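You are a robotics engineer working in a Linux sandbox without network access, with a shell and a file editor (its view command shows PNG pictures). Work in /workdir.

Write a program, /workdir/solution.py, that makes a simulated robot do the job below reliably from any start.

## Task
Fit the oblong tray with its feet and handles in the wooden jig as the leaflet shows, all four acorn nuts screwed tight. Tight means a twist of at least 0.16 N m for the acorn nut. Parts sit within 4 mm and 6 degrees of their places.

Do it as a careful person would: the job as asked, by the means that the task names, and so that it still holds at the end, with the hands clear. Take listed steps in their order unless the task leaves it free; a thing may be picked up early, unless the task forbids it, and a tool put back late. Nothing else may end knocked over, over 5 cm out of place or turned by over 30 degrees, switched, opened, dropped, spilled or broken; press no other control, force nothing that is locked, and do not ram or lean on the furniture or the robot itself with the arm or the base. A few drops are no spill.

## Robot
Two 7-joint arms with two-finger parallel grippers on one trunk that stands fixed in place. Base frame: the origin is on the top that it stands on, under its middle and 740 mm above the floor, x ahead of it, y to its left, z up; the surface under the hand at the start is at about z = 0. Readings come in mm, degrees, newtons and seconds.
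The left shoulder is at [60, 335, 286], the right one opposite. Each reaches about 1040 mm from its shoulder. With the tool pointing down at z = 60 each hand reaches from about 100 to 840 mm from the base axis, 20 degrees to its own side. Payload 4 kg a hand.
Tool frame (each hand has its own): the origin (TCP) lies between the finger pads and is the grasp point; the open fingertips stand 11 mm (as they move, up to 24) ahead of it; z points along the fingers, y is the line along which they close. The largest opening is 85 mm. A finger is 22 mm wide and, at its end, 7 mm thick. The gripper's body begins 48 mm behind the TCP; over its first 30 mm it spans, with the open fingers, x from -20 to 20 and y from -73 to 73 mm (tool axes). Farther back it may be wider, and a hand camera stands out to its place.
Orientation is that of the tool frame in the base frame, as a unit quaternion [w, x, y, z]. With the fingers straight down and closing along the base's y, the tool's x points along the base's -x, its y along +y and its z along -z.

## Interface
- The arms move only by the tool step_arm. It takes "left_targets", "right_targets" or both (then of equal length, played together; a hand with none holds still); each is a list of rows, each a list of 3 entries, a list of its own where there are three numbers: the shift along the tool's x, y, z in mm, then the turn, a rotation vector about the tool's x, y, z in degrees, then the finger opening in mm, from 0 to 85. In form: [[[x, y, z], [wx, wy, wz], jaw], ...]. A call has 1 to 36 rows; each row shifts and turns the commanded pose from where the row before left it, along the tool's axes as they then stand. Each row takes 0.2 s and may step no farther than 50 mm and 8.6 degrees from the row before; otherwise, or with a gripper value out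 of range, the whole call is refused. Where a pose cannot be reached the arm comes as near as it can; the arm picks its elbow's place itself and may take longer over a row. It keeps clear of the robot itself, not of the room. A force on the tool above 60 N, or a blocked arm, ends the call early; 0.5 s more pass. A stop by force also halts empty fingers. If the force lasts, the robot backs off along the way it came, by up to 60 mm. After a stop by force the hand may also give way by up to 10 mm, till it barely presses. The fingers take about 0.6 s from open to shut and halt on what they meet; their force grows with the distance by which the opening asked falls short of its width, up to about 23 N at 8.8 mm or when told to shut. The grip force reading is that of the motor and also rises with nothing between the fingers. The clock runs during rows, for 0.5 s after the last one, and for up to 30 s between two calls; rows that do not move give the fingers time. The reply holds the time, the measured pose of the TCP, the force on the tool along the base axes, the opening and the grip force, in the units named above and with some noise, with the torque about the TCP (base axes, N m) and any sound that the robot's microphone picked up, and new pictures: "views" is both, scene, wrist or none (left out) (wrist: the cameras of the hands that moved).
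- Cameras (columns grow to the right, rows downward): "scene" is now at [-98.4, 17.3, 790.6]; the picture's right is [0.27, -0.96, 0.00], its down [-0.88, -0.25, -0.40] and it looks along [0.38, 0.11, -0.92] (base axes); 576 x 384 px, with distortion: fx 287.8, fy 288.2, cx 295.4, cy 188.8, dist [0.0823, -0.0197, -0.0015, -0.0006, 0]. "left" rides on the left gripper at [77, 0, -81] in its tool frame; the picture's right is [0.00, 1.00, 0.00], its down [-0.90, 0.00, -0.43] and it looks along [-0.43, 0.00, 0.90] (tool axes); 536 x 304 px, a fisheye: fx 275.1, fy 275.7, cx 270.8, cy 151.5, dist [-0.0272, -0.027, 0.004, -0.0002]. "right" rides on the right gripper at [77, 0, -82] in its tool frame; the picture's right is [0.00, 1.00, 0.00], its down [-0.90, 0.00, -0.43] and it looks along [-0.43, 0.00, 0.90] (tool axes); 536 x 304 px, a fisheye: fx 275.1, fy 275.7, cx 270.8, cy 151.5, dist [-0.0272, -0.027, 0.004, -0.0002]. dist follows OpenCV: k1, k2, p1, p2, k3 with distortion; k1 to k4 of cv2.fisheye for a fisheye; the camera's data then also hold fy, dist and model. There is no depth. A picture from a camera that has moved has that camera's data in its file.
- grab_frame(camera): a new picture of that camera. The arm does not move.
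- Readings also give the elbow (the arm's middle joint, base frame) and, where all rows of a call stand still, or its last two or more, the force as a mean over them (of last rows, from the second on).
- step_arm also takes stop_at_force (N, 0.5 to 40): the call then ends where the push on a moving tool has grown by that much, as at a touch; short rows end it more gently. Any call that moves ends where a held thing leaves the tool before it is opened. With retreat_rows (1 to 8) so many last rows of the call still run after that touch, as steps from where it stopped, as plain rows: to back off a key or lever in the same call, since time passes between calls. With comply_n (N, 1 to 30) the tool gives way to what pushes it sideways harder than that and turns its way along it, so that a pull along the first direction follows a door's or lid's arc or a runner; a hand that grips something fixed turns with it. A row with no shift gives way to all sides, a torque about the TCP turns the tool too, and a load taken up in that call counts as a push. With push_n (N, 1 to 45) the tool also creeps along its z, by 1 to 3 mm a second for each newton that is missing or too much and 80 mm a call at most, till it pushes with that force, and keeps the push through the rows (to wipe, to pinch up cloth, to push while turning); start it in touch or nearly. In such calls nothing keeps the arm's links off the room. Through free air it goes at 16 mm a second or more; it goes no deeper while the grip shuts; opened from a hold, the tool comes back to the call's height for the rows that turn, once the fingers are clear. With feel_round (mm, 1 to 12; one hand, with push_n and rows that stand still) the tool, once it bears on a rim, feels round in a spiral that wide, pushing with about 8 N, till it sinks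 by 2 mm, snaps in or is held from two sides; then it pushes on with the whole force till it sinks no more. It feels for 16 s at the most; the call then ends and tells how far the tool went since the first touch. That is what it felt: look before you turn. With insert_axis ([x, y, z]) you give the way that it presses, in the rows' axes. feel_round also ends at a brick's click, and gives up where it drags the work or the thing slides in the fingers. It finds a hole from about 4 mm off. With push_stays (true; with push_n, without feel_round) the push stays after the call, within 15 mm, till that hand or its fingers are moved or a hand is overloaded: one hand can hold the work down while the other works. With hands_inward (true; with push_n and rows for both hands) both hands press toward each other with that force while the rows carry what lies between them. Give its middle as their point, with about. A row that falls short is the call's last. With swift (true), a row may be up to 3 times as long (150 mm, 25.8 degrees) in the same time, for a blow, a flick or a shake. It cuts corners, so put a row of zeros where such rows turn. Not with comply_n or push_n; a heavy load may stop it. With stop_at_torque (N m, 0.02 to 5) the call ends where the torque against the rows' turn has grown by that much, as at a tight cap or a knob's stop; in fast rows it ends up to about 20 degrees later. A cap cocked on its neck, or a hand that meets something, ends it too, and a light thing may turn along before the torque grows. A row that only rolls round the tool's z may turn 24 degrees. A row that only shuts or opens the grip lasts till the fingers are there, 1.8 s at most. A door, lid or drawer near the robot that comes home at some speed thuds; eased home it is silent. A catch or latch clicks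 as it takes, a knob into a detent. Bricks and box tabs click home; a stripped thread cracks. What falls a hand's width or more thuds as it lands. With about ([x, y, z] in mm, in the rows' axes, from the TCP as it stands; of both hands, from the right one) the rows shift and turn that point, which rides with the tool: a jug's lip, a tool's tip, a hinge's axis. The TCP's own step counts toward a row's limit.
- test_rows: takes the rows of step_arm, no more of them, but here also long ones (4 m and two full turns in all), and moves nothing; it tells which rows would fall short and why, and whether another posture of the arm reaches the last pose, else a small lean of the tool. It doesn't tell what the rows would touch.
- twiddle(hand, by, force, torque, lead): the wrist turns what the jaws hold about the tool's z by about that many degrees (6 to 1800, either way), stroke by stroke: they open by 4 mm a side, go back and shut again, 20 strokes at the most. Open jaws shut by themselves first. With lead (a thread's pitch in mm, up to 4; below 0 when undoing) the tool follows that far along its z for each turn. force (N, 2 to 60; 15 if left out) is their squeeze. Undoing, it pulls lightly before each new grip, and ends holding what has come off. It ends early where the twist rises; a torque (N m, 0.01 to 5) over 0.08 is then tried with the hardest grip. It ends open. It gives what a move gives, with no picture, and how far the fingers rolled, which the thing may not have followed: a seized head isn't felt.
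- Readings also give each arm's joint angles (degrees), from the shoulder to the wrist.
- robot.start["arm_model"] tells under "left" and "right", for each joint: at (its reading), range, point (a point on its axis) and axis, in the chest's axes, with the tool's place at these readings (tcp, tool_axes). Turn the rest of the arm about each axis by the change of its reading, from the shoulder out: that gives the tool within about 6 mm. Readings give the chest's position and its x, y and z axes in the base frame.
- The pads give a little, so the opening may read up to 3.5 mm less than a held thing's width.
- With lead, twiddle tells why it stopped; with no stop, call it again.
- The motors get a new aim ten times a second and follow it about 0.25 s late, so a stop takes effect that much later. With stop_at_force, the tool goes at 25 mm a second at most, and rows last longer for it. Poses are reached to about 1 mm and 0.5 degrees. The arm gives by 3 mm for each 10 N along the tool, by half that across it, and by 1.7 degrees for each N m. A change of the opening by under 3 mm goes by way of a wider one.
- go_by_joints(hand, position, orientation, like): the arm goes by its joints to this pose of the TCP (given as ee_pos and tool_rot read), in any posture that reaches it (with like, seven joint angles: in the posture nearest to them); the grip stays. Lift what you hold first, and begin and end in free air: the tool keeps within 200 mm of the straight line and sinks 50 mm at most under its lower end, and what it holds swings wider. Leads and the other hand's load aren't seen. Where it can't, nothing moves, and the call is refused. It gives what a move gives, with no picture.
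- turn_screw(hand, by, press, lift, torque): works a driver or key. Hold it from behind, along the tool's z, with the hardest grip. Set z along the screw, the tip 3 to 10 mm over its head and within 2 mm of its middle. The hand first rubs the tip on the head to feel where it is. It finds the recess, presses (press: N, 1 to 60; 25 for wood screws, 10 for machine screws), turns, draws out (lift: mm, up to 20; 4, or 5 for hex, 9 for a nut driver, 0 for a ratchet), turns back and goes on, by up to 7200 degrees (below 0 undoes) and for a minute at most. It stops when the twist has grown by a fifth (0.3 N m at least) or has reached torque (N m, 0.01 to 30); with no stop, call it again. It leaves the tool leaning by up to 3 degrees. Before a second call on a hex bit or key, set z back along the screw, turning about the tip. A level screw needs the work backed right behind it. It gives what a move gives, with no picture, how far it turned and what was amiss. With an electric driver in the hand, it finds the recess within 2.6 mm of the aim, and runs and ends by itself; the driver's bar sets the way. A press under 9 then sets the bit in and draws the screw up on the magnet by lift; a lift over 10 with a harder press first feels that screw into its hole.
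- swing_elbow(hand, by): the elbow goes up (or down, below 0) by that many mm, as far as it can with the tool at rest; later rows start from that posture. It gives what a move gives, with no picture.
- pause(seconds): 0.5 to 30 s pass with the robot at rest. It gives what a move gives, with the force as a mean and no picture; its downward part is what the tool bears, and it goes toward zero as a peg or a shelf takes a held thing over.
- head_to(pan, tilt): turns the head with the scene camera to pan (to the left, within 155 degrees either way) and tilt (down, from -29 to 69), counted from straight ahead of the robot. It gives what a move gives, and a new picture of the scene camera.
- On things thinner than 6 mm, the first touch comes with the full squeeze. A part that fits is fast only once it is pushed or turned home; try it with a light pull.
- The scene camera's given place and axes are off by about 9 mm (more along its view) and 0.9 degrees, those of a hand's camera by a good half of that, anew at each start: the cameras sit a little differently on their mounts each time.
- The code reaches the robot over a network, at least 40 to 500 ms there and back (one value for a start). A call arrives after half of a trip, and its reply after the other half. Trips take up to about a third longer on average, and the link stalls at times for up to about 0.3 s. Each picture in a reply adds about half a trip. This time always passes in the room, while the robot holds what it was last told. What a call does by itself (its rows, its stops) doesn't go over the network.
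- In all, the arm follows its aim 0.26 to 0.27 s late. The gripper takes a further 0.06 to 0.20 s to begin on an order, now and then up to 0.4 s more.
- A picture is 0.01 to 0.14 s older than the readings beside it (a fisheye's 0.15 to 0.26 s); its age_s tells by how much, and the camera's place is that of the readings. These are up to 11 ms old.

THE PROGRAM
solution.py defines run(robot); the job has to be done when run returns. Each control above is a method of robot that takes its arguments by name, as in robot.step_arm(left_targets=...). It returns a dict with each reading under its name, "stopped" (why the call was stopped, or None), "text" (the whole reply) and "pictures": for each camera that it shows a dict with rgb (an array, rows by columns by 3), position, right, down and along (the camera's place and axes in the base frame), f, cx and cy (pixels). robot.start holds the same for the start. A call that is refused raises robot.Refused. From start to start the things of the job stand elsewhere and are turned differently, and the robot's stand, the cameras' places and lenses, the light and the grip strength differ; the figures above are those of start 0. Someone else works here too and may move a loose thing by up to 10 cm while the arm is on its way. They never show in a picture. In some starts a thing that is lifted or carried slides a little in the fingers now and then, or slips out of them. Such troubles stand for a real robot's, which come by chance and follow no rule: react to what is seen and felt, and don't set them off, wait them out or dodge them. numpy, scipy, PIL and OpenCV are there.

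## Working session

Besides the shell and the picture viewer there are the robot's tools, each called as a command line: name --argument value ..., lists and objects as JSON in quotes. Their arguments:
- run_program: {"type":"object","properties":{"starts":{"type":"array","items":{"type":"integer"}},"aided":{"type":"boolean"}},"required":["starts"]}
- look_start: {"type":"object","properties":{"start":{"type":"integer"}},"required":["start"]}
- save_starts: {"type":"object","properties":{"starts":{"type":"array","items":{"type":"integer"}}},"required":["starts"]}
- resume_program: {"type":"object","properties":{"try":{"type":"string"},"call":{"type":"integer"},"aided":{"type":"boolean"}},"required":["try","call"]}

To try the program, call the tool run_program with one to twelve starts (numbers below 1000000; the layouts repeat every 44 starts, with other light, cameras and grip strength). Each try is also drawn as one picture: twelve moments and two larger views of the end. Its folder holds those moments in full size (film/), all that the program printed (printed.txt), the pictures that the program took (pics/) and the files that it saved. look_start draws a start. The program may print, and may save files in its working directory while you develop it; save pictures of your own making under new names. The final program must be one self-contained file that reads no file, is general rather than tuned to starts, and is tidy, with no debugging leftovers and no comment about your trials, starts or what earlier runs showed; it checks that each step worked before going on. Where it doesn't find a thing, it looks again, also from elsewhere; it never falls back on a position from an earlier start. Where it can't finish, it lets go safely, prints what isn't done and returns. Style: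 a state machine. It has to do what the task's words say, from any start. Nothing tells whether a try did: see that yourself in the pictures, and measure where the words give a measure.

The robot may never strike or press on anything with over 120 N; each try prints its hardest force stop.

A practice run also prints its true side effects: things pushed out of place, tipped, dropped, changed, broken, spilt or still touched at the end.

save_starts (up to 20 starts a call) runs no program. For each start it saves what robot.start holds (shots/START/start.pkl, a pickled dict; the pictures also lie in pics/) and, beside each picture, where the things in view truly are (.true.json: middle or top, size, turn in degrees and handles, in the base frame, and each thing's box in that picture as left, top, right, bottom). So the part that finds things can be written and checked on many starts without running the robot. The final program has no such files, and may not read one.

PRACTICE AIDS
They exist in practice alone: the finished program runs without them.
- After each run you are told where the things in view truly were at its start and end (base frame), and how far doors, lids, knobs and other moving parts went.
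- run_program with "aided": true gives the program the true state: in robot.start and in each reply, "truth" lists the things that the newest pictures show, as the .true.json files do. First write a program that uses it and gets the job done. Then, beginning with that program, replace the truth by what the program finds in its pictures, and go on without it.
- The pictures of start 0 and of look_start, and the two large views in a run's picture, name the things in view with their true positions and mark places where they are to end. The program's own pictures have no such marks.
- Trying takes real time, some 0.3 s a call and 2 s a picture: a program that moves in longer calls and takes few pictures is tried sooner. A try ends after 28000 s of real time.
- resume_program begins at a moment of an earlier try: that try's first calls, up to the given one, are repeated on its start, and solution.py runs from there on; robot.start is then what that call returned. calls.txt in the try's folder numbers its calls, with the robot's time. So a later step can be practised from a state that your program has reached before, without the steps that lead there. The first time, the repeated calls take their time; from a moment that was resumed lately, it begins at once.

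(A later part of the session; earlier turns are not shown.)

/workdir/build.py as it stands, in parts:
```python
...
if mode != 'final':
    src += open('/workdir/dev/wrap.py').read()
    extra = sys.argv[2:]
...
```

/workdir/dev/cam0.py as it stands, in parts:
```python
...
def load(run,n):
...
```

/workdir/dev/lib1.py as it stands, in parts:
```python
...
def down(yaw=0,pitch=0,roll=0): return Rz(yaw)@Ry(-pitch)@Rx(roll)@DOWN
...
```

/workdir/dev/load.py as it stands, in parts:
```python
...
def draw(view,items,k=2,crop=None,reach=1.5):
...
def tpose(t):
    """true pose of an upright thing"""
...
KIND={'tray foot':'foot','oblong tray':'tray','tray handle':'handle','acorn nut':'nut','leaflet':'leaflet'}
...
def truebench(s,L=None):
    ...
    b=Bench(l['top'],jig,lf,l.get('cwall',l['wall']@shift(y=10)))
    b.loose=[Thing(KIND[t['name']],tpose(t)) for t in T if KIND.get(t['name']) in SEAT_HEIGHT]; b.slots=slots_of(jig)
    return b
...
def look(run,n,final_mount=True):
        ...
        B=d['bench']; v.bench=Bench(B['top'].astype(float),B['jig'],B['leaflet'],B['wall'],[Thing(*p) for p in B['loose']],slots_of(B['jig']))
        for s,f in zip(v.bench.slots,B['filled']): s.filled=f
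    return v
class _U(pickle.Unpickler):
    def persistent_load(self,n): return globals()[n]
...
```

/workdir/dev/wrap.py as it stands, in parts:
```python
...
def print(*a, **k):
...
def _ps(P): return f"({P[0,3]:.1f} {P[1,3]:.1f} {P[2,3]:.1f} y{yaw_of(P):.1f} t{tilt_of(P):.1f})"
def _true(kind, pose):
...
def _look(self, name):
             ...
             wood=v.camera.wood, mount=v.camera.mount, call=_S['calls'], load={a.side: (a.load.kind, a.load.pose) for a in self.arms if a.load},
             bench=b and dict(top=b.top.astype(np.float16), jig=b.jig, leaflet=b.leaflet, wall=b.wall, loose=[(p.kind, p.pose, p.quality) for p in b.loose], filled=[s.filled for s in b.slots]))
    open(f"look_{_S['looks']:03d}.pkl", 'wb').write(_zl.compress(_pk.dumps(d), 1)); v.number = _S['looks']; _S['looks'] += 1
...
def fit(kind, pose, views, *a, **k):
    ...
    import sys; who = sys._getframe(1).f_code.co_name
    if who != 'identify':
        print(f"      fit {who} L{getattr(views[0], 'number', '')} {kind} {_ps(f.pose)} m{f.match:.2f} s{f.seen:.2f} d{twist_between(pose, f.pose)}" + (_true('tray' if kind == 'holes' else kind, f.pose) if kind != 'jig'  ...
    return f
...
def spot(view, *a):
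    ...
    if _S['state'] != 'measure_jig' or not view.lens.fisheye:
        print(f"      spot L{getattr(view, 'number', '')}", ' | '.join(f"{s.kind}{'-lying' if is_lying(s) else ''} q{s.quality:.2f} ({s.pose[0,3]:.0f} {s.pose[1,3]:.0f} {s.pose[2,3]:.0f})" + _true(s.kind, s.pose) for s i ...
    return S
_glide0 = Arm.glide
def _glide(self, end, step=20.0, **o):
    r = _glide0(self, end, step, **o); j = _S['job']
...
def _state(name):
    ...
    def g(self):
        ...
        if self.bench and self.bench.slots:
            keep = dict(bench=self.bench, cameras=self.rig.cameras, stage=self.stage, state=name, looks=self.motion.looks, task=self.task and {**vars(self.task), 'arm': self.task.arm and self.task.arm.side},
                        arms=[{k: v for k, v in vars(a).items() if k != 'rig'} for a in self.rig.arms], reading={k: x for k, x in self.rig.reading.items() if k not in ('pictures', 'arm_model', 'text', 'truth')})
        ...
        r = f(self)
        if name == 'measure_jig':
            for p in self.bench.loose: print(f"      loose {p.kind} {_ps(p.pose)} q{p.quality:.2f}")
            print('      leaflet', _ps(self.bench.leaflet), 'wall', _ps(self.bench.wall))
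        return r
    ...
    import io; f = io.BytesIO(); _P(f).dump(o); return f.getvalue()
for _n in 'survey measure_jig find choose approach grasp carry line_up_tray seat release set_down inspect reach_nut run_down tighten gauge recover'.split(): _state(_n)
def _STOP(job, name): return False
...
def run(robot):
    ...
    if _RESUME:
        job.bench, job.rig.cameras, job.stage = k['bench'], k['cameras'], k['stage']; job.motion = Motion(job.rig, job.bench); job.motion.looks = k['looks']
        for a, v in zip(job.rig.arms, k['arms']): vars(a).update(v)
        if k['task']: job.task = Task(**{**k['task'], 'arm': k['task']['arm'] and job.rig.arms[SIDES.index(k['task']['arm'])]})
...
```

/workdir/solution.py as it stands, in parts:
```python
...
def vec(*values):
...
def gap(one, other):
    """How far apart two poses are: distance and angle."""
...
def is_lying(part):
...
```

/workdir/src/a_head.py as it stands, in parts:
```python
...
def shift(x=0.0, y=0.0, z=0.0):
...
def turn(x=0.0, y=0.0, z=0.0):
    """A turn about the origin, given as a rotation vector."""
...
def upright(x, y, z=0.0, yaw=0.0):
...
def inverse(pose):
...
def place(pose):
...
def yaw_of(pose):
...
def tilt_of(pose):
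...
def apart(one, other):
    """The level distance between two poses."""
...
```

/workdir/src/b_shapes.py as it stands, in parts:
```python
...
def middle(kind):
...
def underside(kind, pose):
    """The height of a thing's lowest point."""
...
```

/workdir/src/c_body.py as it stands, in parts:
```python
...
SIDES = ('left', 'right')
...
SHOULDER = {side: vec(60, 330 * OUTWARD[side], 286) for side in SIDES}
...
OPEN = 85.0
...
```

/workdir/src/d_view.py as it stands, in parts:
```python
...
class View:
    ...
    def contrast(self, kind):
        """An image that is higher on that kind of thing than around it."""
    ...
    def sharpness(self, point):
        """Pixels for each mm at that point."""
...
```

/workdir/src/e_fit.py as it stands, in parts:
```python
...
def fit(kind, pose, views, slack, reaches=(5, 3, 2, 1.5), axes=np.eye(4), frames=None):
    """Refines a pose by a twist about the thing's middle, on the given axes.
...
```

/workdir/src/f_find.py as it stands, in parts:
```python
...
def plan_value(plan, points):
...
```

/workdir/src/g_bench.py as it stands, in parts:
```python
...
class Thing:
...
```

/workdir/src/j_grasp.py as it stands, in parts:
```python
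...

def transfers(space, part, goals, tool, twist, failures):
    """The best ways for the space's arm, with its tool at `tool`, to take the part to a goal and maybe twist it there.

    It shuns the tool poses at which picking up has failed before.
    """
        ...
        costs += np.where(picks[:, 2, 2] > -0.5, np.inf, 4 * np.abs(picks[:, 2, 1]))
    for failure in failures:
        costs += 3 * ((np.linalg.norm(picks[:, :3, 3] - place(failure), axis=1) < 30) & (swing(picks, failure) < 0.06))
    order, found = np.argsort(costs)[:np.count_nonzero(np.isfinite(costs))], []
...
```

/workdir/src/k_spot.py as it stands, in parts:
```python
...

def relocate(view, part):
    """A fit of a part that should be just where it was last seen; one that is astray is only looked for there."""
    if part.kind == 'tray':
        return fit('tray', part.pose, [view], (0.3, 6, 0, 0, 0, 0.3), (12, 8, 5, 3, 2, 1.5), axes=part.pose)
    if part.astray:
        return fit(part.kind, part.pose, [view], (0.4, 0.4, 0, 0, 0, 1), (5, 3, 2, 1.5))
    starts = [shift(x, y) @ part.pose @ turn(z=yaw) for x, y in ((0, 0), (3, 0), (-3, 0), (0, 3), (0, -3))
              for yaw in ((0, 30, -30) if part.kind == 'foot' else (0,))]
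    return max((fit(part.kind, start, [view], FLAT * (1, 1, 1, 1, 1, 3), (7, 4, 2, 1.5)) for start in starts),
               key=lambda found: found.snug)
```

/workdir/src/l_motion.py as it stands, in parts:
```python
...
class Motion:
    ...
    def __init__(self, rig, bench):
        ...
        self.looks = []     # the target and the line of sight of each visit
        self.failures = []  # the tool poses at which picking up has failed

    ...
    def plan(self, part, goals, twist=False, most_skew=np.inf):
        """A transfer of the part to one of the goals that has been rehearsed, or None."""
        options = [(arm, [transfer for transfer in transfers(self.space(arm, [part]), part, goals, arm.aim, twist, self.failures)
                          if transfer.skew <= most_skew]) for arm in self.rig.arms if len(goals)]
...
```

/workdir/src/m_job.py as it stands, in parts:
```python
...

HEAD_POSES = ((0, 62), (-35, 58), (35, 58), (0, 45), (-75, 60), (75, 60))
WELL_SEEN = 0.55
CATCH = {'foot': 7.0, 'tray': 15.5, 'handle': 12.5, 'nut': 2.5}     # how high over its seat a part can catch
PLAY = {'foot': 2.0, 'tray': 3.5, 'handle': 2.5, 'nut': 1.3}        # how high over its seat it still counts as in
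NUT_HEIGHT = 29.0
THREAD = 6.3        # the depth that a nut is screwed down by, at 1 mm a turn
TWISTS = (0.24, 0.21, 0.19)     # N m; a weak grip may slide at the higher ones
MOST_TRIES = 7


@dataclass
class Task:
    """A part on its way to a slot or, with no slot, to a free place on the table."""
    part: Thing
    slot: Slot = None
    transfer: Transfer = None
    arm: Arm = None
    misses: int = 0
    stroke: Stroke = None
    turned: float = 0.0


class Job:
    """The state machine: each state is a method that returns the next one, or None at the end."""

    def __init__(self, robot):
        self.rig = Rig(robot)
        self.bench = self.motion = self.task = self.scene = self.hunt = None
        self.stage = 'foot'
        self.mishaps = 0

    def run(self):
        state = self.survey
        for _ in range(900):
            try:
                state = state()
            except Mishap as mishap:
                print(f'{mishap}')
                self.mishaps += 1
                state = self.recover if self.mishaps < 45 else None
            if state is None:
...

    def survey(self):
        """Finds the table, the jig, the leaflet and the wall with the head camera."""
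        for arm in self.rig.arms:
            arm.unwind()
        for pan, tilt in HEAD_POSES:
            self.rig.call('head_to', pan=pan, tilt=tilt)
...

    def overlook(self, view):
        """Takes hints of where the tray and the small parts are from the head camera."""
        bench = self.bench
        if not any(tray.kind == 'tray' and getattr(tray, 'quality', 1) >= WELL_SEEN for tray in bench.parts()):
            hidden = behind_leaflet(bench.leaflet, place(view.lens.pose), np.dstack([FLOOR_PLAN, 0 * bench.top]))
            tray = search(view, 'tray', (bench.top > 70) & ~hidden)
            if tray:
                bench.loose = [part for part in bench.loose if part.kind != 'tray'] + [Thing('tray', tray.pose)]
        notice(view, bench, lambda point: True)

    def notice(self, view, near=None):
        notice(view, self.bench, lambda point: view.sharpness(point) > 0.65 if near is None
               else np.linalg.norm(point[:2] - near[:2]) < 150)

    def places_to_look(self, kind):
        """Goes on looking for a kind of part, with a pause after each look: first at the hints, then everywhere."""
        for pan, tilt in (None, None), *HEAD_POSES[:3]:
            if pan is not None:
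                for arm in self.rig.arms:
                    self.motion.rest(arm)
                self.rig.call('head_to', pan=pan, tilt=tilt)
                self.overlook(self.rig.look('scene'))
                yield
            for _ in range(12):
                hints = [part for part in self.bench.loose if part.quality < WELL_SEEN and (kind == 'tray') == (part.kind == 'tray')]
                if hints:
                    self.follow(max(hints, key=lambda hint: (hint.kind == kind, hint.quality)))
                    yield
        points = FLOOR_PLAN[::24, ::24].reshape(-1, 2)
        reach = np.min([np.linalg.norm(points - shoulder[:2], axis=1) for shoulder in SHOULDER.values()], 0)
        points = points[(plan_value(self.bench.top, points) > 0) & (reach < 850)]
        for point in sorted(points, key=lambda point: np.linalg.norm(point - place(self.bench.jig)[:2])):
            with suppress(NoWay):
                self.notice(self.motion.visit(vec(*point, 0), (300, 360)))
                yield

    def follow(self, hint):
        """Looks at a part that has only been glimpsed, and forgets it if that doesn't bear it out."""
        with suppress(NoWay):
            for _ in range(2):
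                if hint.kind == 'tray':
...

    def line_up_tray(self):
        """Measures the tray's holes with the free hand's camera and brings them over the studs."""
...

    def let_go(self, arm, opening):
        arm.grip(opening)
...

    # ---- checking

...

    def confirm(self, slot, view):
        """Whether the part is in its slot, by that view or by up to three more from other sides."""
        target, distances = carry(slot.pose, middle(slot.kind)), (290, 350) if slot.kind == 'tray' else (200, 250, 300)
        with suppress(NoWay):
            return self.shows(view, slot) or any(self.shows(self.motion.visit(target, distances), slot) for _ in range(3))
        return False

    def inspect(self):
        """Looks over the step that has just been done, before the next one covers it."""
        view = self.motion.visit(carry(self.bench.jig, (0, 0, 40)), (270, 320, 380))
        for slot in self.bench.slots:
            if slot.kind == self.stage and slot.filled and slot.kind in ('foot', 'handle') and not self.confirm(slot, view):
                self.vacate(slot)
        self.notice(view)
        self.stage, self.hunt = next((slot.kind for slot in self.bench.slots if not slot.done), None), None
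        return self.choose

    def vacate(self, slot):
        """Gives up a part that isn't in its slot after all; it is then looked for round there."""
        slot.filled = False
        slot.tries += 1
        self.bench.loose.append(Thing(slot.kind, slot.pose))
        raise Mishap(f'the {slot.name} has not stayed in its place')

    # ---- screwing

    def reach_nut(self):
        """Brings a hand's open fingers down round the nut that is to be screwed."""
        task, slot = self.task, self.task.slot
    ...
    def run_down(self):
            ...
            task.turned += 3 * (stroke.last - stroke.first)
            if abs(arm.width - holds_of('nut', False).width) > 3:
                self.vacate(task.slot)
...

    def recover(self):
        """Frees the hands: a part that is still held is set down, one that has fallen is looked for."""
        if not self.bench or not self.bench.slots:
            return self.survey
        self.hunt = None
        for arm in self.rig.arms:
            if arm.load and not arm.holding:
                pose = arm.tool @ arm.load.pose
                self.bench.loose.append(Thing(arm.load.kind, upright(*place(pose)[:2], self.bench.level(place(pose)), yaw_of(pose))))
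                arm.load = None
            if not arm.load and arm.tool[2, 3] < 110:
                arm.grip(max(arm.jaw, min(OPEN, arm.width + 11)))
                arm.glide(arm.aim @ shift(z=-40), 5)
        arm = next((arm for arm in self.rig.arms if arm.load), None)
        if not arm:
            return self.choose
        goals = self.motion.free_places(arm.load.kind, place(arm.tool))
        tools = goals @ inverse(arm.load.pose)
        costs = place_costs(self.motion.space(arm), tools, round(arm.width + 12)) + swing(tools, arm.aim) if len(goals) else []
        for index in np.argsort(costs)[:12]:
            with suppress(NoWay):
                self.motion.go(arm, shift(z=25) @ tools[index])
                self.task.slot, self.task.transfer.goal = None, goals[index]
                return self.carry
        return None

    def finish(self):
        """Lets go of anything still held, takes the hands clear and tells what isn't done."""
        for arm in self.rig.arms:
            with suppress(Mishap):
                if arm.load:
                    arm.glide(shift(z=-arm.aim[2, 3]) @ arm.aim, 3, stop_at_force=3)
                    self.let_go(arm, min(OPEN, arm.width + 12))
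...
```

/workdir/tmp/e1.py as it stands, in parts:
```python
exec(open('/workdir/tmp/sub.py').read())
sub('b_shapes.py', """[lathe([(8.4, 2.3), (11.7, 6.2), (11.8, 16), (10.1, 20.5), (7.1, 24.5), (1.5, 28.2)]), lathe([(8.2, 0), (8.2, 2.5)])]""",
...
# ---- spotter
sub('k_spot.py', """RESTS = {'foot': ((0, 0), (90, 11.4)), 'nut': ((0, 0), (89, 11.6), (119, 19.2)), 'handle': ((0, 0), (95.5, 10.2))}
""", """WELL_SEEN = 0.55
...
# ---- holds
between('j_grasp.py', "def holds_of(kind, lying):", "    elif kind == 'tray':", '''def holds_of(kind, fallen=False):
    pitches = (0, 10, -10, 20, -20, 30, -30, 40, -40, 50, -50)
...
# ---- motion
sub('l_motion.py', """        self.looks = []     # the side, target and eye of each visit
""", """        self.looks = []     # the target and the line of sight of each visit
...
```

```bash
cd /workdir && cat > tmp/e2.py <<'EOF'
exec(open('/workdir/tmp/sub.py').read())
between('m_job.py', "HEAD_POSES =", "    def survey(self):", '''HEAD_POSES = ((0, 62), (-35, 58), (35, 58), (0, 45), (-75, 60), (75, 60))
CATCH = {'foot': 7.0, 'tray': 15.5, 'handle': 12.5, 'nut': 2.5}     # how high over its seat a part can catch
PLAY = {'foot': 2.0, 'tray': 3.5, 'handle': 2.5, 'nut': 1.3}        # how high over its seat it still counts as in
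NUT_HEIGHT = 29.0
THREAD = 6.3        # the depth that a nut is screwed down by, at 1 mm a turn
TWISTS = (0.24, 0.21, 0.19)     # N m; a weak grip may slide at the higher ones
MOST_TRIES = 12


@dataclass
class Task:
    """A part on its way to a slot or, with no slot, to a free place on the table."""
    part: Thing
    slot: Slot = None
    transfer: Transfer = None
    arm: Arm = None
    misses: int = 0
    stroke: Stroke = None
    turned: float = 0.0


class Job:
    """The state machine: each state is a method that returns the next one, or None at the end."""

    def __init__(self, robot):
        self.rig = Rig(robot)
        self.bench = self.motion = self.task = self.scene = None
        self.stage = 'foot'     # the kind of part whose step has been begun
        self.upset = False      # whether something may have disturbed the assembly
        self.hunt, self.studied = None, []
        self.mishaps = 0

    def run(self):
        state = self.survey
        for _ in range(1200):
            try:
                state = state()
            except Mishap as mishap:
                print(mishap)
                self.mishaps += 1
                state = self.recover if self.mishaps < 45 else None
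            if state is None:
                break
        self.finish()

    # ---- getting to know the bench

''')
sub('m_job.py', """        for arm in self.rig.arms:
            for number, spin in""", """        for arm in self.rig.arms:
            self.motion.looks.clear()
            for number, spin in""")
between('m_job.py', "    def overlook(self, view):", "    def line_up_tray(self):", '''    def overlook(self, view):
        """Takes hints of where the tray and the small parts are from the head camera."""
        bench = self.bench
        if 'tray' in bench.missing():
            hidden = behind_leaflet(bench.leaflet, place(view.lens.pose), np.dstack([FLOOR_PLAN, 0 * bench.top]))
            tray = search(view, 'tray', (bench.top > 70) & ~hidden)
            if tray:
                bench.loose = bench.small_parts() + [Thing('tray', tray.pose)]
        notice(view, bench, lambda point: True)

    def notice(self, view):
        notice(view, self.bench, lambda point: view.sharpness(point) > 0.65)

    # ---- accounting for the parts

    def hints(self):
        """The hints that are worth a closer look."""
        return [part for part in self.bench.loose if not part.sure and (part.quality >= WELL_SEEN or self.bench.missing())
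                and sum(np.linalg.norm((part.centre - point)[:2]) < 30 for point in self.studied) < 3]

    def take_stock(self):
        """Follows up the hints and, while a part is missing, looks further afield."""
        hints, missing = self.hints(), self.bench.missing()
        if hints:
            self.task = Task(max(hints, key=lambda hint: (hint.kind == 'tray', hint.quality + 0.3 * (hint.kind in missing))))
            return self.study
        if not missing:
            return self.choose
        self.hunt = self.hunt or self.look_further()
        for _ in self.hunt:
            return self.take_stock
        print(f'not to be found: a {" and a ".join(sorted(missing))}')
        return None

    def look_further(self):
        """Yields after each look: from the head, then from the hands all over the table; then it doubts every part."""
        points = FLOOR_PLAN[::20, ::20].reshape(-1, 2)
        reach = np.min([np.linalg.norm(points - shoulder[:2], axis=1) for shoulder in SHOULDER.values()], 0)
        points = points[(plan_value(self.bench.top, points) > 0) & (reach < 900)]
        for _ in range(2):
            for arm in self.rig.arms:
                self.motion.rest(arm)
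            for pan, tilt in HEAD_POSES:
                self.rig.call('head_to', pan=pan, tilt=tilt)
                self.overlook(self.rig.look('scene'))
            yield
            for point in sorted(points, key=lambda point: np.linalg.norm(point - place(self.bench.jig)[:2])):
                with suppress(NoWay):
                    self.notice(self.motion.visit(vec(*point, 0), (300, 360)))
                    yield
            for part in self.bench.loose:
                part.sure = False
            self.studied = []
            yield

    def study(self):
        """Looks at a hint from several sides, until it is plain what lies there and how."""
        bench, hint = self.bench, self.task.part
        point, views, found = hint.centre, [], None
        self.studied.append(point)
        with suppress(NoWay):
            while len(views) < 3 and not (found and found.kind != 'nut'):
                views.append(self.motion.visit(point, (290, 350, 420) if hint.kind == 'tray' else (220, 270, 340)))
                if bench.untouched and hint.kind != 'tray':
                    self.notice(views[-1])
                    if hint.sure or hint not in bench.loose:
                        return self.take_stock
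                if len(views) > 1:
                    found = examine_tray(views, hint.pose) if hint.kind == 'tray' else examine(views, bench, point)
        bench.loose.remove(hint)
        if found:
            hint.kind, hint.pose, hint.quality, hint.sure = found.kind, found.pose, 1.0, True
            self.admit(hint)
        for view in views:
            self.notice(view)
        return self.take_stock

    def admit(self, part):
        """Enters a part that has been made out: in its slot if it has come to rest right there, else as a loose one."""
        for slot in self.bench.slots:
            if not slot.filled and slot.holds(part) and slot.kind == self.bench.next_slot().kind:
                slot.filled = True
                return
        self.bench.loose.append(part)

    # ---- deciding what comes next

    def choose(self):
        """Clears away what has gone astray, then picks the next slot in the leaflet's order and a part for it."""
        bench, slot = self.bench, self.bench.next_slot()
        if bench.missing() or self.hints():
            return self.take_stock
        bench.loose, self.hunt = [part for part in bench.loose if part.sure], None
        covered = any(part.kind == 'tray' and part.astray for part in bench.loose)
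        if not covered and (self.upset or (slot and slot.kind) != self.stage):
            return self.inspect
        if not slot or slot.tries >= MOST_TRIES:
            return None
        for part in sorted(bench.loose, key=lambda part: part.kind != 'tray'):
            if (part.astray or self.in_the_way(part)) and part.tries < MOST_TRIES and self.take_on(part, None):
                self.upset = part.astray
                return self.approach
        if slot.filled:
            self.task = Task(None, slot)
            return self.reach_nut
        parts = sorted((part for part in bench.loose if part.kind == slot.kind and part.tries < MOST_TRIES),
                       key=lambda part: apart(part.pose, slot.pose) + 150 * part.tries - 1000 * part.set_aside)
        for goal, part in itertools.product((slot, None), parts):
            if self.take_on(part, goal):
                return self.approach
        slot.tries += 2
        for part in parts:
            part.sure = False
        raise Mishap(f'no hand can pick up a {slot.kind}')

    def in_the_way(self, part):
        """Whether the tray is due, and would hit or cover a small part."""
        ends = carry(part.pose, [(0, -20, 0), (0, 20, 0)]) if part.kind == 'handle' else part.centre
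        return self.stage == 'tray' != part.kind and not part.set_aside and np.min(tray_radius(self.bench.jig, ends)) < 1.42

    def take_on(self, part, slot):
        """Plans a part's way to a slot, or with no slot to a free place; returns whether there is one."""
        if not slot:
            places = self.motion.free_places(part.kind, part.centre, [part])
            transfer = self.motion.plan(part, places) or part.fallen and self.motion.plan(part, places @ as_it_lies(part.kind, part.pose))
        elif part.kind == 'tray' or not part.astray:
            goals = equivalents(part.kind, slot.pose @ shift(z=THREAD * (part.kind == 'nut')))
            transfer = self.motion.plan(part, goals, part.kind == 'nut', np.inf if part.set_aside or part.kind == 'tray' else 1)
        else:
            return False
        if transfer:
            self.task = Task(part, slot, transfer, self.rig.arms[SIDES.index(transfer.side)])
        return bool(transfer)

    # ---- picking up

    def approach(self):
        """Brings the open hand near the part and looks whether it is still where it was seen."""
        task, part = self.task, self.task.part
        part.tries += 1
        pick = part.pose @ task.transfer.grasp
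        self.motion.go(task.arm, pick @ shift(z=-HOVER), holds_of(part.kind, part.fallen).opening)
        view = self.rig.look(task.arm.side)
        found = relocate(view, part)
        if found.seen < 0.2:
            return self.grasp
        if not found.borne_out:
            part.sure, part.quality, self.studied = False, 0.5, []
            self.motion.tried.append(pick)
            return self.choose
        distance, angle = gap(part.pose, found.pose)
        part.pose = found.pose
        return self.grasp if distance < 5 and angle < 8 else self.choose

    def grasp(self):
        """Closes the fingers on the part, notes how it sits in them, and lifts it."""
        arm, part = self.task.arm, self.task.part
        holds, tool = holds_of(part.kind, part.fallen), part.pose @ self.task.transfer.grasp
        part.sure, part.quality, self.bench.untouched, self.studied = False, 0.5, False, []
        self.motion.tried.append(tool)
        arm.move(tool @ shift(z=-42))
        arm.move(tool @ shift(z=-12), 4, stop_at_force=4)
        arm.glide(tool, 2, stop_at_force=4)
        if gap(arm.tool, tool)[0] > 3.5:
            raise Mishap(f'the fingers have met something beside the {part.kind}')
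        arm.grip(0)
        if not max(1.2, holds.width - 3 - 4 * part.fallen) < arm.width < holds.width + 3.5 + 4 * part.fallen:
            raise Mishap(f'the fingers have missed the {part.kind}')
        arm.load = Load(part.kind, inverse(arm.tool) @ self.gripped(arm, part), arm.width)
        self.bench.loose.remove(part)
        arm.move(shift(z=12) @ arm.aim, 4)
        return self.carry

    def gripped(self, arm, part):
        """The pose of a part that the fingers have just closed on."""
        view = self.rig.look(arm.side)
        if part.kind == 'tray':
            if part.tries < 5 and not relocate(view, part).borne_out:
                raise Mishap('the tray is not where it was')
            return part.pose
        centred = shift(*-arm.tool[:3, 1] * carry(inverse(arm.tool), part.centre)[1]) @ part.pose
        found = fit(part.kind, part.pose, [view], (3, 3, 0, 0, 0, 6), (7, 4, 3, 2, 1.5))
        if found.match < 0.25 and part.tries < 3 and not part.astray:
            raise Mishap(f'the {part.kind} is not where it was')
        return found.pose if found.match > 0.6 else centred

    # ---- putting in

    def carry(self):
        """Takes the part to just over its goal."""
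        task, arm = self.task, self.task.arm
        kind, goal = arm.load.kind, task.transfer.goal
        self.motion.go(arm, shift(z=CATCH[kind] + 16 if task.slot else 25) @ goal @ inverse(arm.load.pose))
        if kind == 'tray':
            return self.line_up_tray if task.slot else self.set_down
        if task.misses or not task.slot:
            self.check_hold(arm)
        return self.seat if task.slot else self.set_down

    def check_hold(self, arm):
        """Looks at the small part in the fingers, in which it may have slid down."""
        view, pose = self.rig.look(arm.side), arm.tool @ arm.load.pose
        level = turn(z=yaw_of(arm.tool @ turn(z=90)) - 90)
        found = max((fit(arm.load.kind, shift(z=-drop) @ pose, [view], (1, 0.4, 5, 0.5, 2, 4), axes=level)
                     for drop in (0, 3, 6, 9, 12)), key=lambda found: found.snug)
        if found.match > 0.65:
            arm.load.pose = inverse(arm.tool) @ found.pose

''')
between('m_job.py', "    def let_go(self, arm, opening):", "    # ---- checking", '''    def unload(self, arm):
        """Enters the part that leaves the fingers as a hint, until it has been seen again."""
        part = self.task.part
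        part.pose, arm.load = arm.tool @ arm.load.pose, None
        self.bench.loose.append(part)

    def let_go(self, arm, opening):
        self.unload(arm)
        arm.grip(opening)
        arm.move(arm.aim @ shift(z=-40), 6)

    def release(self):
        """Lets go of a part that is in, and looks whether it stays there; a nut is felt for as it is screwed down."""
        arm, slot = self.task.arm, self.task.slot
        if slot.kind == 'nut':
            pivot = arm.tool @ arm.load.pose
            arm.play([shift(z=-angle / 360) @ turned_about(pivot, angle) @ arm.aim for angle in np.linspace(0, FIRST_TURN, 7)[1:]])
        self.let_go(arm, holds_of(slot.kind).release)
        slot.filled = True
        self.bench.loose.remove(self.task.part)
        if slot.kind != 'nut':
            self.confirm(slot, self.rig.look(arm.side))
        return self.choose

    def set_down(self):
        """Lowers the part until it touches the table and lets go of it, to be picked up afresh."""
        task, arm = self.task, self.task.arm
        tool = task.transfer.goal @ inverse(arm.load.pose)
        arm.glide(shift(z=10) @ tool, 3, stop_at_force=2.5) or arm.glide(shift(z=-12) @ tool, 1.2, stop_at_force=2.5)
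        if arm.tool[2, 3] - tool[2, 3] > 16 and task.misses < 4:
            task.misses += 1
            self.bench.loose.append(Thing('nut', task.transfer.goal))
            raise Mishap(f'something is under the {arm.load.kind}')
        task.part.set_aside = True
        self.let_go(arm, min(OPEN, arm.width + 14))
        return self.choose

''')
between('m_job.py', "    def confirm(self, slot, view):", "    # ---- screwing", '''    def confirm(self, slot, view):
        """Makes sure that the part is in its slot, by that view or by up to three more from other sides."""
        target, distances = carry(slot.pose, middle(slot.kind)), (290, 350) if slot.kind == 'tray' else (200, 250, 300)
        with suppress(NoWay):
            if self.shows(view, slot) or any(self.shows(self.motion.visit(target, distances), slot) for _ in range(3)):
                return
        self.vacate(slot)

    def vacate(self, slot):
        """Gives up a part that isn't in its slot after all; it is then looked for round there."""
        slot.filled = False
        slot.tries += 1
        self.bench.loose.append(Thing(slot.kind, slot.pose, 0.5))
        raise Mishap(f'the {slot.name} has not stayed in its place')

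    def inspect(self):
        """Looks over the uppermost parts of the assembly before the next step covers them, or after an upset."""
        filled, due = [slot for slot in self.bench.slots if slot.filled], self.bench.next_slot()
        if filled and filled[-1].kind != 'nut':
            view = self.motion.visit(carry(self.bench.jig, (0, 0, 40)), (270, 320, 380))
            for slot in filled:
                if slot.kind == filled[-1].kind:
                    self.confirm(slot, view)
            self.notice(view)
        self.stage, self.upset = due and due.kind, False
        return self.choose

''')
sub('m_job.py', "holds_of('nut', False).width", "holds_of('nut').width")
between('m_job.py', "    def recover(self):", "    def finish(self):", '''    def recover(self):
        """Frees the hands: a part that is still held is set down, one that has fallen is looked for."""
        if not self.bench or not self.bench.slots:
            return self.survey
        self.upset, self.hunt, self.studied = True, None, []
        for arm in self.rig.arms:
            if arm.load and not arm.holding:
                self.unload(arm)
                part = self.task.part
                part.pose = upright(*part.centre[:2], 0, yaw_of(part.pose))
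                part.pose[2, 3] = self.bench.level(part.centre) if part.kind != 'tray' else 0
            if not arm.load and arm.tool[2, 3] < 110:
                arm.grip(max(arm.jaw, min(OPEN, arm.width + 11)))
                arm.glide(arm.aim @ shift(z=-40), 5)
        return self.put_away if any(arm.load for arm in self.rig.arms) else self.choose

    def put_away(self):
        """Takes the held part to a free place on the table, upright if that can be done."""
        task, arm = self.task, self.task.arm
        places = self.motion.free_places(arm.load.kind, place(arm.tool))
        for goals in (places, places @ as_it_lies(arm.load.kind, arm.tool @ arm.load.pose)) if len(places) else ():
            tools = goals @ inverse(arm.load.pose)
            costs = place_costs(self.motion.space(arm), tools, round(arm.width + 14)) + swing(tools, arm.aim)
            for index in np.argsort(costs)[:min(12, np.count_nonzero(np.isfinite(costs)))]:
                with suppress(NoWay):
                    self.motion.go(arm, shift(z=25) @ tools[index])
                    task.slot, task.transfer.goal = None, goals[index]
                    return self.carry
        print(f'there is no place to set the {arm.load.kind} down')
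        return None

''')
sub('l_motion.py', "self.failures = []  # the tool poses at which picking up has failed", "self.tried = []     # the tool poses at which a hand has gone for a part")
sub('l_motion.py', "self.failures)", "self.tried)")
sub('j_grasp.py', "twist, failures):", "twist, tried):")
sub('j_grasp.py', "It shuns the tool poses at which picking up has failed before.", "It shuns the tool poses that have been tried before.")
sub('j_grasp.py', """    for failure in failures:
        costs += 3 * ((np.linalg.norm(picks[:, :3, 3] - place(failure), axis=1) < 30) & (swing(picks, failure) < 0.06))""",
"""    for before in tried:
        costs += 3 * ((np.linalg.norm(picks[:, :3, 3] - place(before), axis=1) < 20) & (swing(picks, before) < 0.06))""")
EOF
python3 tmp/e2.py && cat > tmp/t1.py <<'EOF'
exec(open('dev/load.py').read())
import re
rng=np.random.default_rng(0); ims=[]
def area(view,pose):
    m=paint(outline_pixels(view.lens,'tray',pose),view.clear.shape)>0
    c=view.contrast('tray')>0.5
    return np.count_nonzero((m!=c)&view.clear&(cv2.dilate(m.astype(np.uint8),np.ones((61,61)))>0))/np.count_nonzero(m&view.clear)
for D in sorted(_g.glob('runs/027_start*')):
    for l in open(D+'/log.txt'):
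        m=re.search(r'fit approach L(\d+) tray',l)
        if not m: continue
        v=look(D[5:],int(m[1])); t=[t for t in v.truth if 'oblong' in t['name']][0]
        if t['tilt']>1: continue
        P=tpose(t); P[2,3]=0
        out=[]
        for d in (0,0,8,15,15,30,30,60,100):
            a=rng.uniform(0,6.28) if d!=30 else rng.choice([0,np.pi])
            Q=P@shift(d*np.cos(a),d*np.sin(a))@shift(*rng.normal(0,0.8,2))
            f=fit('tray',Q,[v],FLAT,(24,16,10,6,4,3,2,1.5))
            out.append(f"{d}:{gap(f.pose,Q)[0]:.0f}/{gap(f.pose,P)[0]:.0f}/{f.match:.2f}/{area(v,Q):.2f}")
        print(D[9:],' '.join(out)); ims.append(draw(v,[('tray',P)],k=1,reach=5))
cv2.imwrite('tmp/m.png',np.vstack([np.hstack(ims[i:i+3]) for i in (0,3,6,9)]))
EOF
python3 tmp/t1.py
```

```text
start0 0:3/3/0.47/0.12 0:3/3/0.50/0.12 8:5/3/0.49/0.16 15:16/3/0.48/0.18 15:16/3/0.50/0.27 30:27/3/0.50/0.14 30:33/3/0.49/0.18 60:63/3/0.46/0.40 100:97/3/0.49/0.86
start1 0:3/3/0.68/0.05 0:3/3/0.69/0.05 8:11/3/0.68/0.12 15:18/3/0.68/0.20 15:16/3/0.69/0.07 30:31/3/0.68/0.07 30:30/3/0.68/0.06 60:65/3/0.70/0.59 100:97/4/0.70/0.70
start10 0:4/4/0.63/0.04 0:5/4/0.64/0.05 8:10/4/0.65/0.12 15:18/4/0.61/0.18 15:18/4/0.64/0.20 30:26/5/0.65/0.05 30:27/4/0.65/0.05 60:59/4/0.67/0.27 100:99/3/0.59/0.19
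start11 0:7/6/0.54/0.06 0:5/5/0.55/0.06 8:8/6/0.55/0.12 15:14/5/0.57/0.19 15:21/5/0.58/0.08 30:24/6/0.55/0.08 30:24/6/0.55/0.08 60:55/6/0.55/0.18 100:37/85/0.31/0.58
start3 0:3/4/0.70/0.14 0:5/4/0.69/0.14 8:5/4/0.70/0.19 15:15/4/0.68/0.16 15:11/4/0.70/0.24 30:29/4/0.70/0.17 30:28/4/0.70/0.17 60:56/4/0.68/0.45 100:96/5/0.73/0.59
start4 0:3/3/0.74/0.05 0:3/3/0.74/0.04 8:3/3/0.74/0.05 15:18/3/0.72/0.18 15:18/3/0.75/0.14 30:28/4/0.75/0.07 30:31/3/0.75/0.07 60:60/4/0.74/0.50 100:57/52/0.40/0.53
start6 0:2/2/0.78/0.15 0:1/2/0.79/0.14 8:10/2/0.79/0.23 15:15/2/0.79/0.23 15:14/2/0.79/0.16 30:29/2/0.80/0.17 30:31/2/0.78/0.16 60:62/2/0.79/0.60 100:98/2/0.78/0.82
start7 0:2/2/0.69/0.07 0:2/2/0.64/0.07 8:10/2/0.68/0.08 15:15/2/0.67/0.08 15:17/2/0.69/0.17 30:32/2/0.63/0.14 30:28/2/0.65/0.09 60:61/2/0.65/0.40 100:75/23/0.56/0.42
start7 0:4/5/0.84/0.08 0:5/4/0.82/0.10 8:3/5/0.83/0.10 15:19/5/0.84/0.13 15:22/4/0.83/0.15 30:26/4/0.83/0.12 30:34/5/0.84/0.11 60:55/5/0.84/0.30 100:86/17/0.69/0.84
start8 0:3/3/0.75/0.12 0:1/3/0.76/0.12 8:8/3/0.75/0.15 15:12/3/0.75/0.24 15:15/3/0.75/0.22 30:28/3/0.77/0.18 30:28/3/0.76/0.18 60:62/3/0.76/0.46 100:98/3/0.75/0.97
start9 0:6/4/0.61/0.17 0:3/4/0.60/0.17 8:12/4/0.61/0.17 15:12/6/0.54/0.16 15:19/4/0.62/0.17 30:33/4/0.58/0.18 30:26/4/0.62/0.20 60:55/6/0.51/0.19 100:14/90/0.10/0.65
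start9 0:2/2/0.63/0.11 0:1/1/0.61/0.12 8:10/2/0.62/0.11 15:16/2/0.63/0.13 15:16/2/0.62/0.12 30:28/2/0.61/0.13 30:27/3/0.60/0.14 60:56/4/0.60/0.50 100:64/49/0.37/0.60
start9 0:1/1/0.78/0.06 0:2/1/0.77/0.06 8:9/1/0.75/0.07 15:15/2/0.78/0.19 15:15/1/0.76/0.21 30:31/1/0.76/0.08 30:29/1/0.75/0.09 60:59/2/0.77/0.26 100:21/80/0.37/0.49
```

```bash
cd /workdir && cat > tmp/e3.py <<'EOF'
exec(open('/workdir/tmp/sub.py').read())
between('k_spot.py', "def relocate(view, part):", None, '''def relocate(view, part):
    """The pose of a part that should be where it was last seen; None if the view shows that it isn't there."""
    if part.kind == 'tray':
        found = fit('tray', part.pose, [view], FLAT, (24, 16, 10, 6, 4, 3, 2, 1.5))
        distance, angle = gap(found.pose, part.pose)
        return part.pose if found.match > 0.35 and distance < 10 and angle < 4 else None
    if part.astray:
        found = fit(part.kind, part.pose, [view], (2, 2, 2, 3, 3, 3))
        return part.pose if found.match > 0.5 and gap(found.pose, part.pose)[0] < 5 or found.seen < 0.2 else None
    starts = [shift(x, y) @ part.pose @ turn(z=yaw) for x, y in ((0, 0), (3, 0), (-3, 0), (0, 3), (0, -3))
              for yaw in ((0, 30, -30) if part.kind == 'foot' else (0,))]
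    found = max((fit(part.kind, start, [view], FLAT * (1, 1, 1, 1, 1, 3), (7, 4, 2, 1.5)) for start in starts),
                key=lambda found: found.snug)
    if found.seen < 0.2:
        return part.pose
    pose = found.pose if part.kind != 'nut' else upright(*place(found.pose), yaw_of(part.pose))
    return pose if found.match > 0.6 else None
''')
between('m_job.py', "        view = self.rig.look(task.arm.side)\n        found = relocate(view, part)", "    def grasp(self):", '''        pose = relocate(self.rig.look(task.arm.side), part)
        if pose is not None:
            (distance, angle), part.pose = gap(part.pose, pose), pose
            return self.grasp if distance < 5 and angle < 8 else self.choose
        if part.tries % 3 == 0:     # it has been made out here again and again, so this view is a poor one
            return self.grasp
        part.sure, part.quality, self.studied = False, 0.5, []
        self.motion.tried.append(pick)
        return self.choose

''')
sub('m_job.py', "if part.tries < 5 and not relocate(view, part).borne_out:", "if part.tries % 3 and relocate(view, part) is None:")
sub('m_job.py', "found.match < 0.25 and part.tries < 3 and not part.astray", "found.match < 0.25 and part.tries % 3 and not part.astray")
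sub('dev/wrap.py', "'survey measure_jig find choose", "'survey measure_jig take_stock study put_away choose")
sub('dev/wrap.py', "{'-lying' if is_lying(s) else ''}", "{'-lying' if s.fallen else ''}")
sub('dev/wrap.py', "    if who != 'identify':\n", "    if who not in ('identify', '<genexpr>', 'examine'):\n")
sub('dev/wrap.py', "_glide0 = Arm.glide\n", '''_ex0, _ext0, _rel0 = examine, examine_tray, relocate
def _show(t): return f"{t.kind} {_ps(t.pose)} q{t.quality:.2f}" + _true(t.kind, t.pose) if t else 'NONE'
def examine(views, bench, point):
    t = _ex0(views, bench, point); print(f"      examine L{[v.number for v in views]} at {point.round()} -> {_show(t)}"); return t
def examine_tray(views, pose):
    t = _ext0(views, pose); print(f"      examine_tray L{[v.number for v in views]} -> {_show(t)}"); return t
def relocate(view, part):
    p = _rel0(view, part); print(f"      relocate L{view.number} {part.kind} was{_true(part.kind, part.pose)} -> " + ('NONE' if p is None else _ps(p) + _true(part.kind, p))); return p
_glide0 = Arm.glide
''')
sub('dev/wrap.py', "loose=[(p.kind, p.pose, p.quality) for p in b.loose], filled=[s.filled for s in b.slots]))", "loose=[(p.kind, p.pose, p.quality, p.sure) for p in b.loose], filled=[s.filled for s in b.slots], untouched=b.untouched))")
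sub('dev/wrap.py', """        if name == 'measure_jig':
            for p in self.bench.loose: print(f"      loose {p.kind} {_ps(p.pose)} q{p.quality:.2f}")
""", """        if name == 'take_stock' and r == self.choose:
            for p in self.bench.loose: print(f"      stock {p.kind} {_ps(p.pose)} q{p.quality:.2f} {'sure' if p.sure else ''}")
        if name == 'measure_jig':
            for p in self.bench.loose: print(f"      loose {p.kind} {_ps(p.pose)} q{p.quality:.2f} {'sure' if p.sure else ''}")
""")
sub('dev/wrap.py', "looks=self.motion.looks, task", "looks=self.motion.looks, more=dict(upset=self.upset, studied=self.studied), tried=self.motion.tried, task")
sub('dev/wrap.py', "job.motion.looks = k['looks']\n", "job.motion.looks, job.motion.tried = k['looks'], k['tried']; vars(job).update(k['more'])\n")
sub('dev/load.py', "        for s,f in zip(v.bench.slots,B['filled']): s.filled=f\n", "        for s,f in zip(v.bench.slots,B['filled']): s.filled=f\n        v.bench.untouched=B.get('untouched',False)\n")
sub('dev/load.py', "Thing(KIND[t['name']],tpose(t)) for", "Thing(KIND[t['name']],tpose(t),1.0,True) for")
EOF
python3 tmp/e3.py && cat > tmp/v2.py <<'EOF'
exec(open('tmp/drops.py').read())
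import sys
N=int(sys.argv[1]); rng=np.random.default_rng(1); ims=[]
for run,kind,ns,t in drops():
    V=[look(run,n) for n in ns][:N]; b=V[0].bench; c=vec(*t['centre']); b.loose=[p for p in b.loose if np.linalg.norm(carry(p.pose,middle(p.kind))-c)>20 or p.kind=='tray']
    for p in b.loose: p.sure=True
    t0=time.time(); R=examine(V,b,c+rng.normal(0,6,3)); t1=time.time()-t0
    hints=[]
    for v in V:
        S=spot(v,b,unclaimed(evidence_of(v,b),v.lens,b),lambda p:v.sharpness(p)>0.65)
        hints.append(''.join(('Y' if s.quality else 'y') if np.linalg.norm(s.centre-c)<30 else ('P' if s.quality else 'p') for s in S) or '-')
    if not R: print(run[9:],ns[0],kind,t['tilt'],'NONE',hints); continue
    print(f"{run[9:]} {ns[0]} {kind:6} t{t['tilt']:3} z{t['foot_top_z'][0]:5.1f} -> {R.kind:6} t{tilt_of(R.pose):5.1f} z{underside(R.kind,R.pose):5.1f} err {(R.centre-c).round(1)} m{R.quality:.2f} {t1:.1f}s",hints, '  <<<<<' if R.kind!=kind or abs(tilt_of(R.pose)-t['tilt'])>12 else '')
EOF
python3 tmp/v2.py 3
```

```text
12 21 foot   t  0 z 18.0 -> foot   t  0.0 z 18.0 err [ 0.7 -0.7 -0.5] m0.88 1.0s ['Y', 'Y', 'Y'] 
12 28 foot   t  0 z  0.0 -> foot   t  0.0 z  0.0 err [ 0.6 -0.5 -0.5] m0.88 0.9s ['Y', 'Y', 'Y'] 
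12 37 nut    t  0 z  3.0 -> nut    t  3.1 z  1.5 err [ 0.7 -0.4 -1.5] m0.96 0.8s ['y', 'Y', 'y'] 
12 44 handle t 70 z -1.0 -> handle t 69.0 z -1.5 err [ 0.3 -1.8 -1.5] m0.72 1.1s ['yy', 'y', 'Pyp'] 
12 51 nut    t 51 z  5.0 -> nut    t125.5 z 11.3 err [ 2.6 -3.9 -3.4] m0.78 1.1s ['PPYp', 'pY', 'PYp']   <<<<<
13 21 foot   t 90 z  0.0 -> foot   t 90.0 z  0.0 err [ 1.2  1.4 -0.6] m0.82 1.3s ['Y', 'Y', 'Y'] 
13 28 handle t 95 z -4.0 -> handle t 95.5 z -0.0 err [ 1.5  0.1 -0.1] m0.64 1.3s ['Y', 'Y', 'Y'] 
13 36 foot   t 90 z  0.0 -> foot   t 90.0 z  0.0 err [ 0.9  0.3 -0.6] m0.81 1.0s ['Y', 'Y', 'Y'] 
13 44 nut    t  0 z  0.0 -> nut    t  0.0 z  0.0 err [ 1.   1.  -0.5] m0.99 0.7s ['YP', 'YP', 'Y'] 
14 21 foot   t 90 z  0.0 -> foot   t 90.0 z  0.0 err [-0.9 -0.4 -0.6] m0.82 1.0s ['Y', 'Y', 'Y'] 
14 28 nut    t119 z-10.0 -> nut    t119.0 z -0.1 err [-1.3  0.5  0.2] m0.96 0.8s ['Y', 'Y', 'Y'] 
14 35 foot   t 90 z 18.0 -> foot   t 90.0 z 18.0 err [-1.6 -0.  -0.6] m0.86 0.9s ['Y', 'YP', 'Y'] 
14 43 foot   t 37 z 12.0 -> foot   t 36.1 z 12.0 err [-1.2  0.3 -0.6] m0.76 1.0s ['Yp', 'y', 'Y'] 
14 50 handle t120 z -7.0 -> handle t122.8 z -2.9 err [ 0.2  1.2 -2.1] m0.74 1.2s ['Y', 'YPppy', 'Y'] 
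15 21 foot   t 90 z 18.0 -> foot   t 90.0 z 18.0 err [ 1.5 -1.3 -0.6] m0.78 1.1s ['y', 'Y', 'Y'] 
15 28 foot   t  0 z 18.0 -> foot   t  0.0 z 18.0 err [ 1.1 -0.7 -0.5] m0.98 0.8s ['Y', 'Y', 'Y'] 
15 36 nut    t 90 z -5.0 -> nut    t 89.0 z  0.0 err [ 0.5 -0.1 -0.1] m0.99 0.8s ['Y', 'Y', 'Yp'] 
15 43 nut    t 90 z -2.0 -> nut    t 89.0 z  0.0 err [ 0.7  0.2 -0.1] m0.90 0.9s ['Y', 'Yp', 'Y'] 
15 50 handle t  0 z 18.0 -> handle t  0.0 z 16.3 err [ 0.8 -1.4 -0.7] m0.93 0.9s ['Y', 'Y', 'Y'] 
16 21 foot   t 90 z  0.0 -> foot   t 90.0 z  0.0 err [ 0.1 -1.2 -0.6] m0.79 1.0s ['Y', 'Y', 'Y'] 
16 33 nut    t 90 z  1.0 -> nut    t 89.0 z  3.0 err [ 0.4 -0.4 -0.1] m0.93 1.1s ['y', 'YP', 'y'] 
16 41 handle t  0 z 18.0 -> handle t  0.0 z 16.3 err [ 0.7 -1.1 -0.7] m0.74 1.3s ['YPPp', 'YPP', 'YP'] 
16 48 nut    t  0 z  3.0 -> nut    t  0.0 z  3.0 err [ 0.6 -0.8 -0.5] m0.93 0.9s ['yP', 'Yp', 'yP'] 
17 21 foot   t  0 z 18.0 -> foot   t  0.0 z 18.0 err [ 0.3  1.3 -0.5] m0.90 1.1s ['Y', 'Y', 'Y'] 
17 28 foot   t 90 z  0.0 -> foot   t 90.0 z  0.0 err [-1.3  1.1 -0.6] m0.89 1.0s ['Y', 'Y', 'Y'] 
17 35 handle t  0 z  0.0 -> handle t  0.0 z -1.7 err [ 0.1  0.7 -0.7] m0.85 1.1s ['Y', 'Y', 'Y'] 
17 43 nut    t119 z -7.0 -> nut    t119.0 z -0.1 err [-0.5  0.7  0.2] m0.97 1.1s ['Yp', 'Yp', 'Yp'] 
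17 50 nut    t 90 z -5.0 -> nut    t 94.3 z -2.0 err [ 0.5  0.8 -2.1] m0.85 1.1s ['Ypp', 'YPp', 'Ypp'] 
18 21 foot   t 90 z  0.0 -> foot   t 90.0 z  0.0 err [-1.5  1.1 -0.6] m0.80 1.2s ['Y', 'Y', 'Y'] 
18 28 handle t 95 z -4.0 -> handle t 91.6 z -2.4 err [ 0.5  0.7 -0.9] m0.75 1.2s ['Y', 'Y', 'Y'] 
18 36 nut    t 90 z -2.0 -> nut    t 89.0 z  0.0 err [-0.7  0.7 -0.1] m0.92 1.2s ['Y', 'Y', 'Y'] 
18 43 handle t  0 z  3.0 -> handle t  0.0 z  1.3 err [-0.1  1.3 -0.7] m0.76 1.3s ['Y', 'Y', 'Y'] 
19 21 foot   t  0 z  0.0 -> foot   t  0.0 z  0.0 err [-0.8  0.9 -0.5] m0.92 1.2s ['Y', 'Y', 'Y'] 
19 28 nut    t 90 z 16.0 -> nut    t 89.0 z 18.0 err [-0.8  0.7 -0.1] m0.97 0.8s ['Y', 'Y', 'Y'] 
19 39 nut    t 90 z -2.0 -> nut    t 89.0 z  0.0 err [-1.6  0.9 -0.1] m0.95 1.0s ['Y', 'PY', 'Y'] 
19 46 foot   t 90 z  0.0 -> foot   t 90.0 z  0.0 err [-1.4  1.1 -0.6] m0.86 1.0s ['YP', 'PY', 'YP'] 
19 53 nut    t  0 z  3.0 -> nut    t  0.7 z  1.4 err [-0.5  0.3 -2. ] m0.95 1.1s ['y', 'Py', 'Pyp'] 
```

```bash
cd /workdir && python3 build.py dev
```

```text
2411 lines
```

run_program --starts '[15,12]' --aided true

```text
start 15: the program ran to its end; ended at 1757 s after 789 calls; force stops 0; side effects: none; picture: runs/030_start15/film.png
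truly, at the start (base frame, mm): tray foot middle [102.0, -129.0, 24.0], turned -150.0 degrees; tray foot middle [433.0, 161.0, 24.0], turned 109.0 degrees; tray foot middle [377.0, 128.0, 24.0], turned -172.0 degrees; oblong tray middle [787.0, 11.0, 12.0], turned 113.0 degrees; tray handle middle [411.0, -150.0, 25.0], turned -119.0 degrees; tray handle middle [24.0, -133.0, 25.0], turned 8.0 degrees; acorn nut middle [159.0, 236.0, 15.0], turned -103.0 degrees; acorn nut middle [325.0, 129.0, 15.0], turned -56.0 degrees; acorn nut middle [157.0, -164.0, 15.0], turned -79.0 degrees; acorn nut middle [210.0, -122.0, 15.0], turned -78.0 degrees; leaflet middle [475.0, -360.0, 133.0], turned 179.0 degrees
truly, at the end (base frame, mm): tray foot middle [348.0, 22.0, 35.0], turned -92.0 degrees; tray foot middle [348.0, -82.0, 35.0], turned 88.0 degrees; oblong tray middle [451.0, -31.0, 55.0], turned 0.0 degrees; tray handle middle [553.0, -31.0, 71.0], turned -180.0 degrees; tray handle middle [349.0, -30.0, 71.0], turned 0.0 degrees; acorn nut middle [348.0, -82.0, 64.0], turned -37.0 degrees; acorn nut middle [552.0, 22.0, 64.0], turned 13.0 degrees; acorn nut middle [348.0, 22.0, 64.0], turned -101.0 degrees; acorn nut middle [552.0, -82.0, 64.0], turned -72.0 degrees
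@271s #139 the foot has slipped out of the fingers
@637s #353 the handle has slipped out of the fingers
@744s #425 the tray is not where it was
@921s #516 the handle 1 does not go in
@1756s #789 the tray is fitted and its four nuts are tight
@1756s #789 END 1756s calls 789 looks 121 cpu 65 mishaps 4

start 12: the program ran to its end; ended at 1321 s after 670 calls; force stops 0; side effects: none; picture: runs/030_start12/film.png
truly, at the start (base frame, mm): tray foot middle [174.0, -372.0, 24.0], turned 114.0 degrees; tray foot middle [429.0, 72.0, 24.0], turned 45.0 degrees; tray foot middle [321.0, -411.0, 24.0], turned -25.0 degrees; tray foot middle [182.0, -260.0, 24.0], turned 159.0 degrees; oblong tray middle [327.0, 312.0, 12.0], turned 93.0 degrees; tray handle middle [472.0, -68.0, 25.0], turned -130.0 degrees; tray handle middle [274.0, -302.0, 25.0], turned -57.0 degrees; acorn nut middle [50.0, -212.0, 15.0], turned 123.0 degrees; acorn nut middle [76.0, -105.0, 15.0], turned -78.0 degrees; acorn nut middle [331.0, -174.0, 15.0], turned 132.0 degrees; acorn nut middle [391.0, -324.0, 15.0], turned -30.0 degrees; leaflet middle [654.0, -51.0, 133.0], turned -91.0 degrees
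truly, at the end (base frame, mm): tray foot middle [382.0, -102.0, 35.0], turned -90.0 degrees; oblong tray middle [330.0, 1.0, 55.0], turned 90.0 degrees; tray handle middle [331.0, 102.0, 71.0], turned -90.0 degrees; tray handle middle [330.0, -102.0, 71.0], turned -90.0 degrees; acorn nut middle [278.0, -102.0, 64.0], turned 109.0 degrees; acorn nut middle [382.0, 102.0, 64.0], turned -48.0 degrees; acorn nut middle [278.0, 102.0, 64.0], turned 62.0 degrees; acorn nut middle [382.0, -102.0, 64.0], turned -113.0 degrees
@501s #339 the tray is not where it was
@533s #365 the tray is not where it was
@1321s #670 the tray is fitted and its four nuts are tight
@1321s #670 END 1321s calls 670 looks 99 cpu 51 mishaps 2
```

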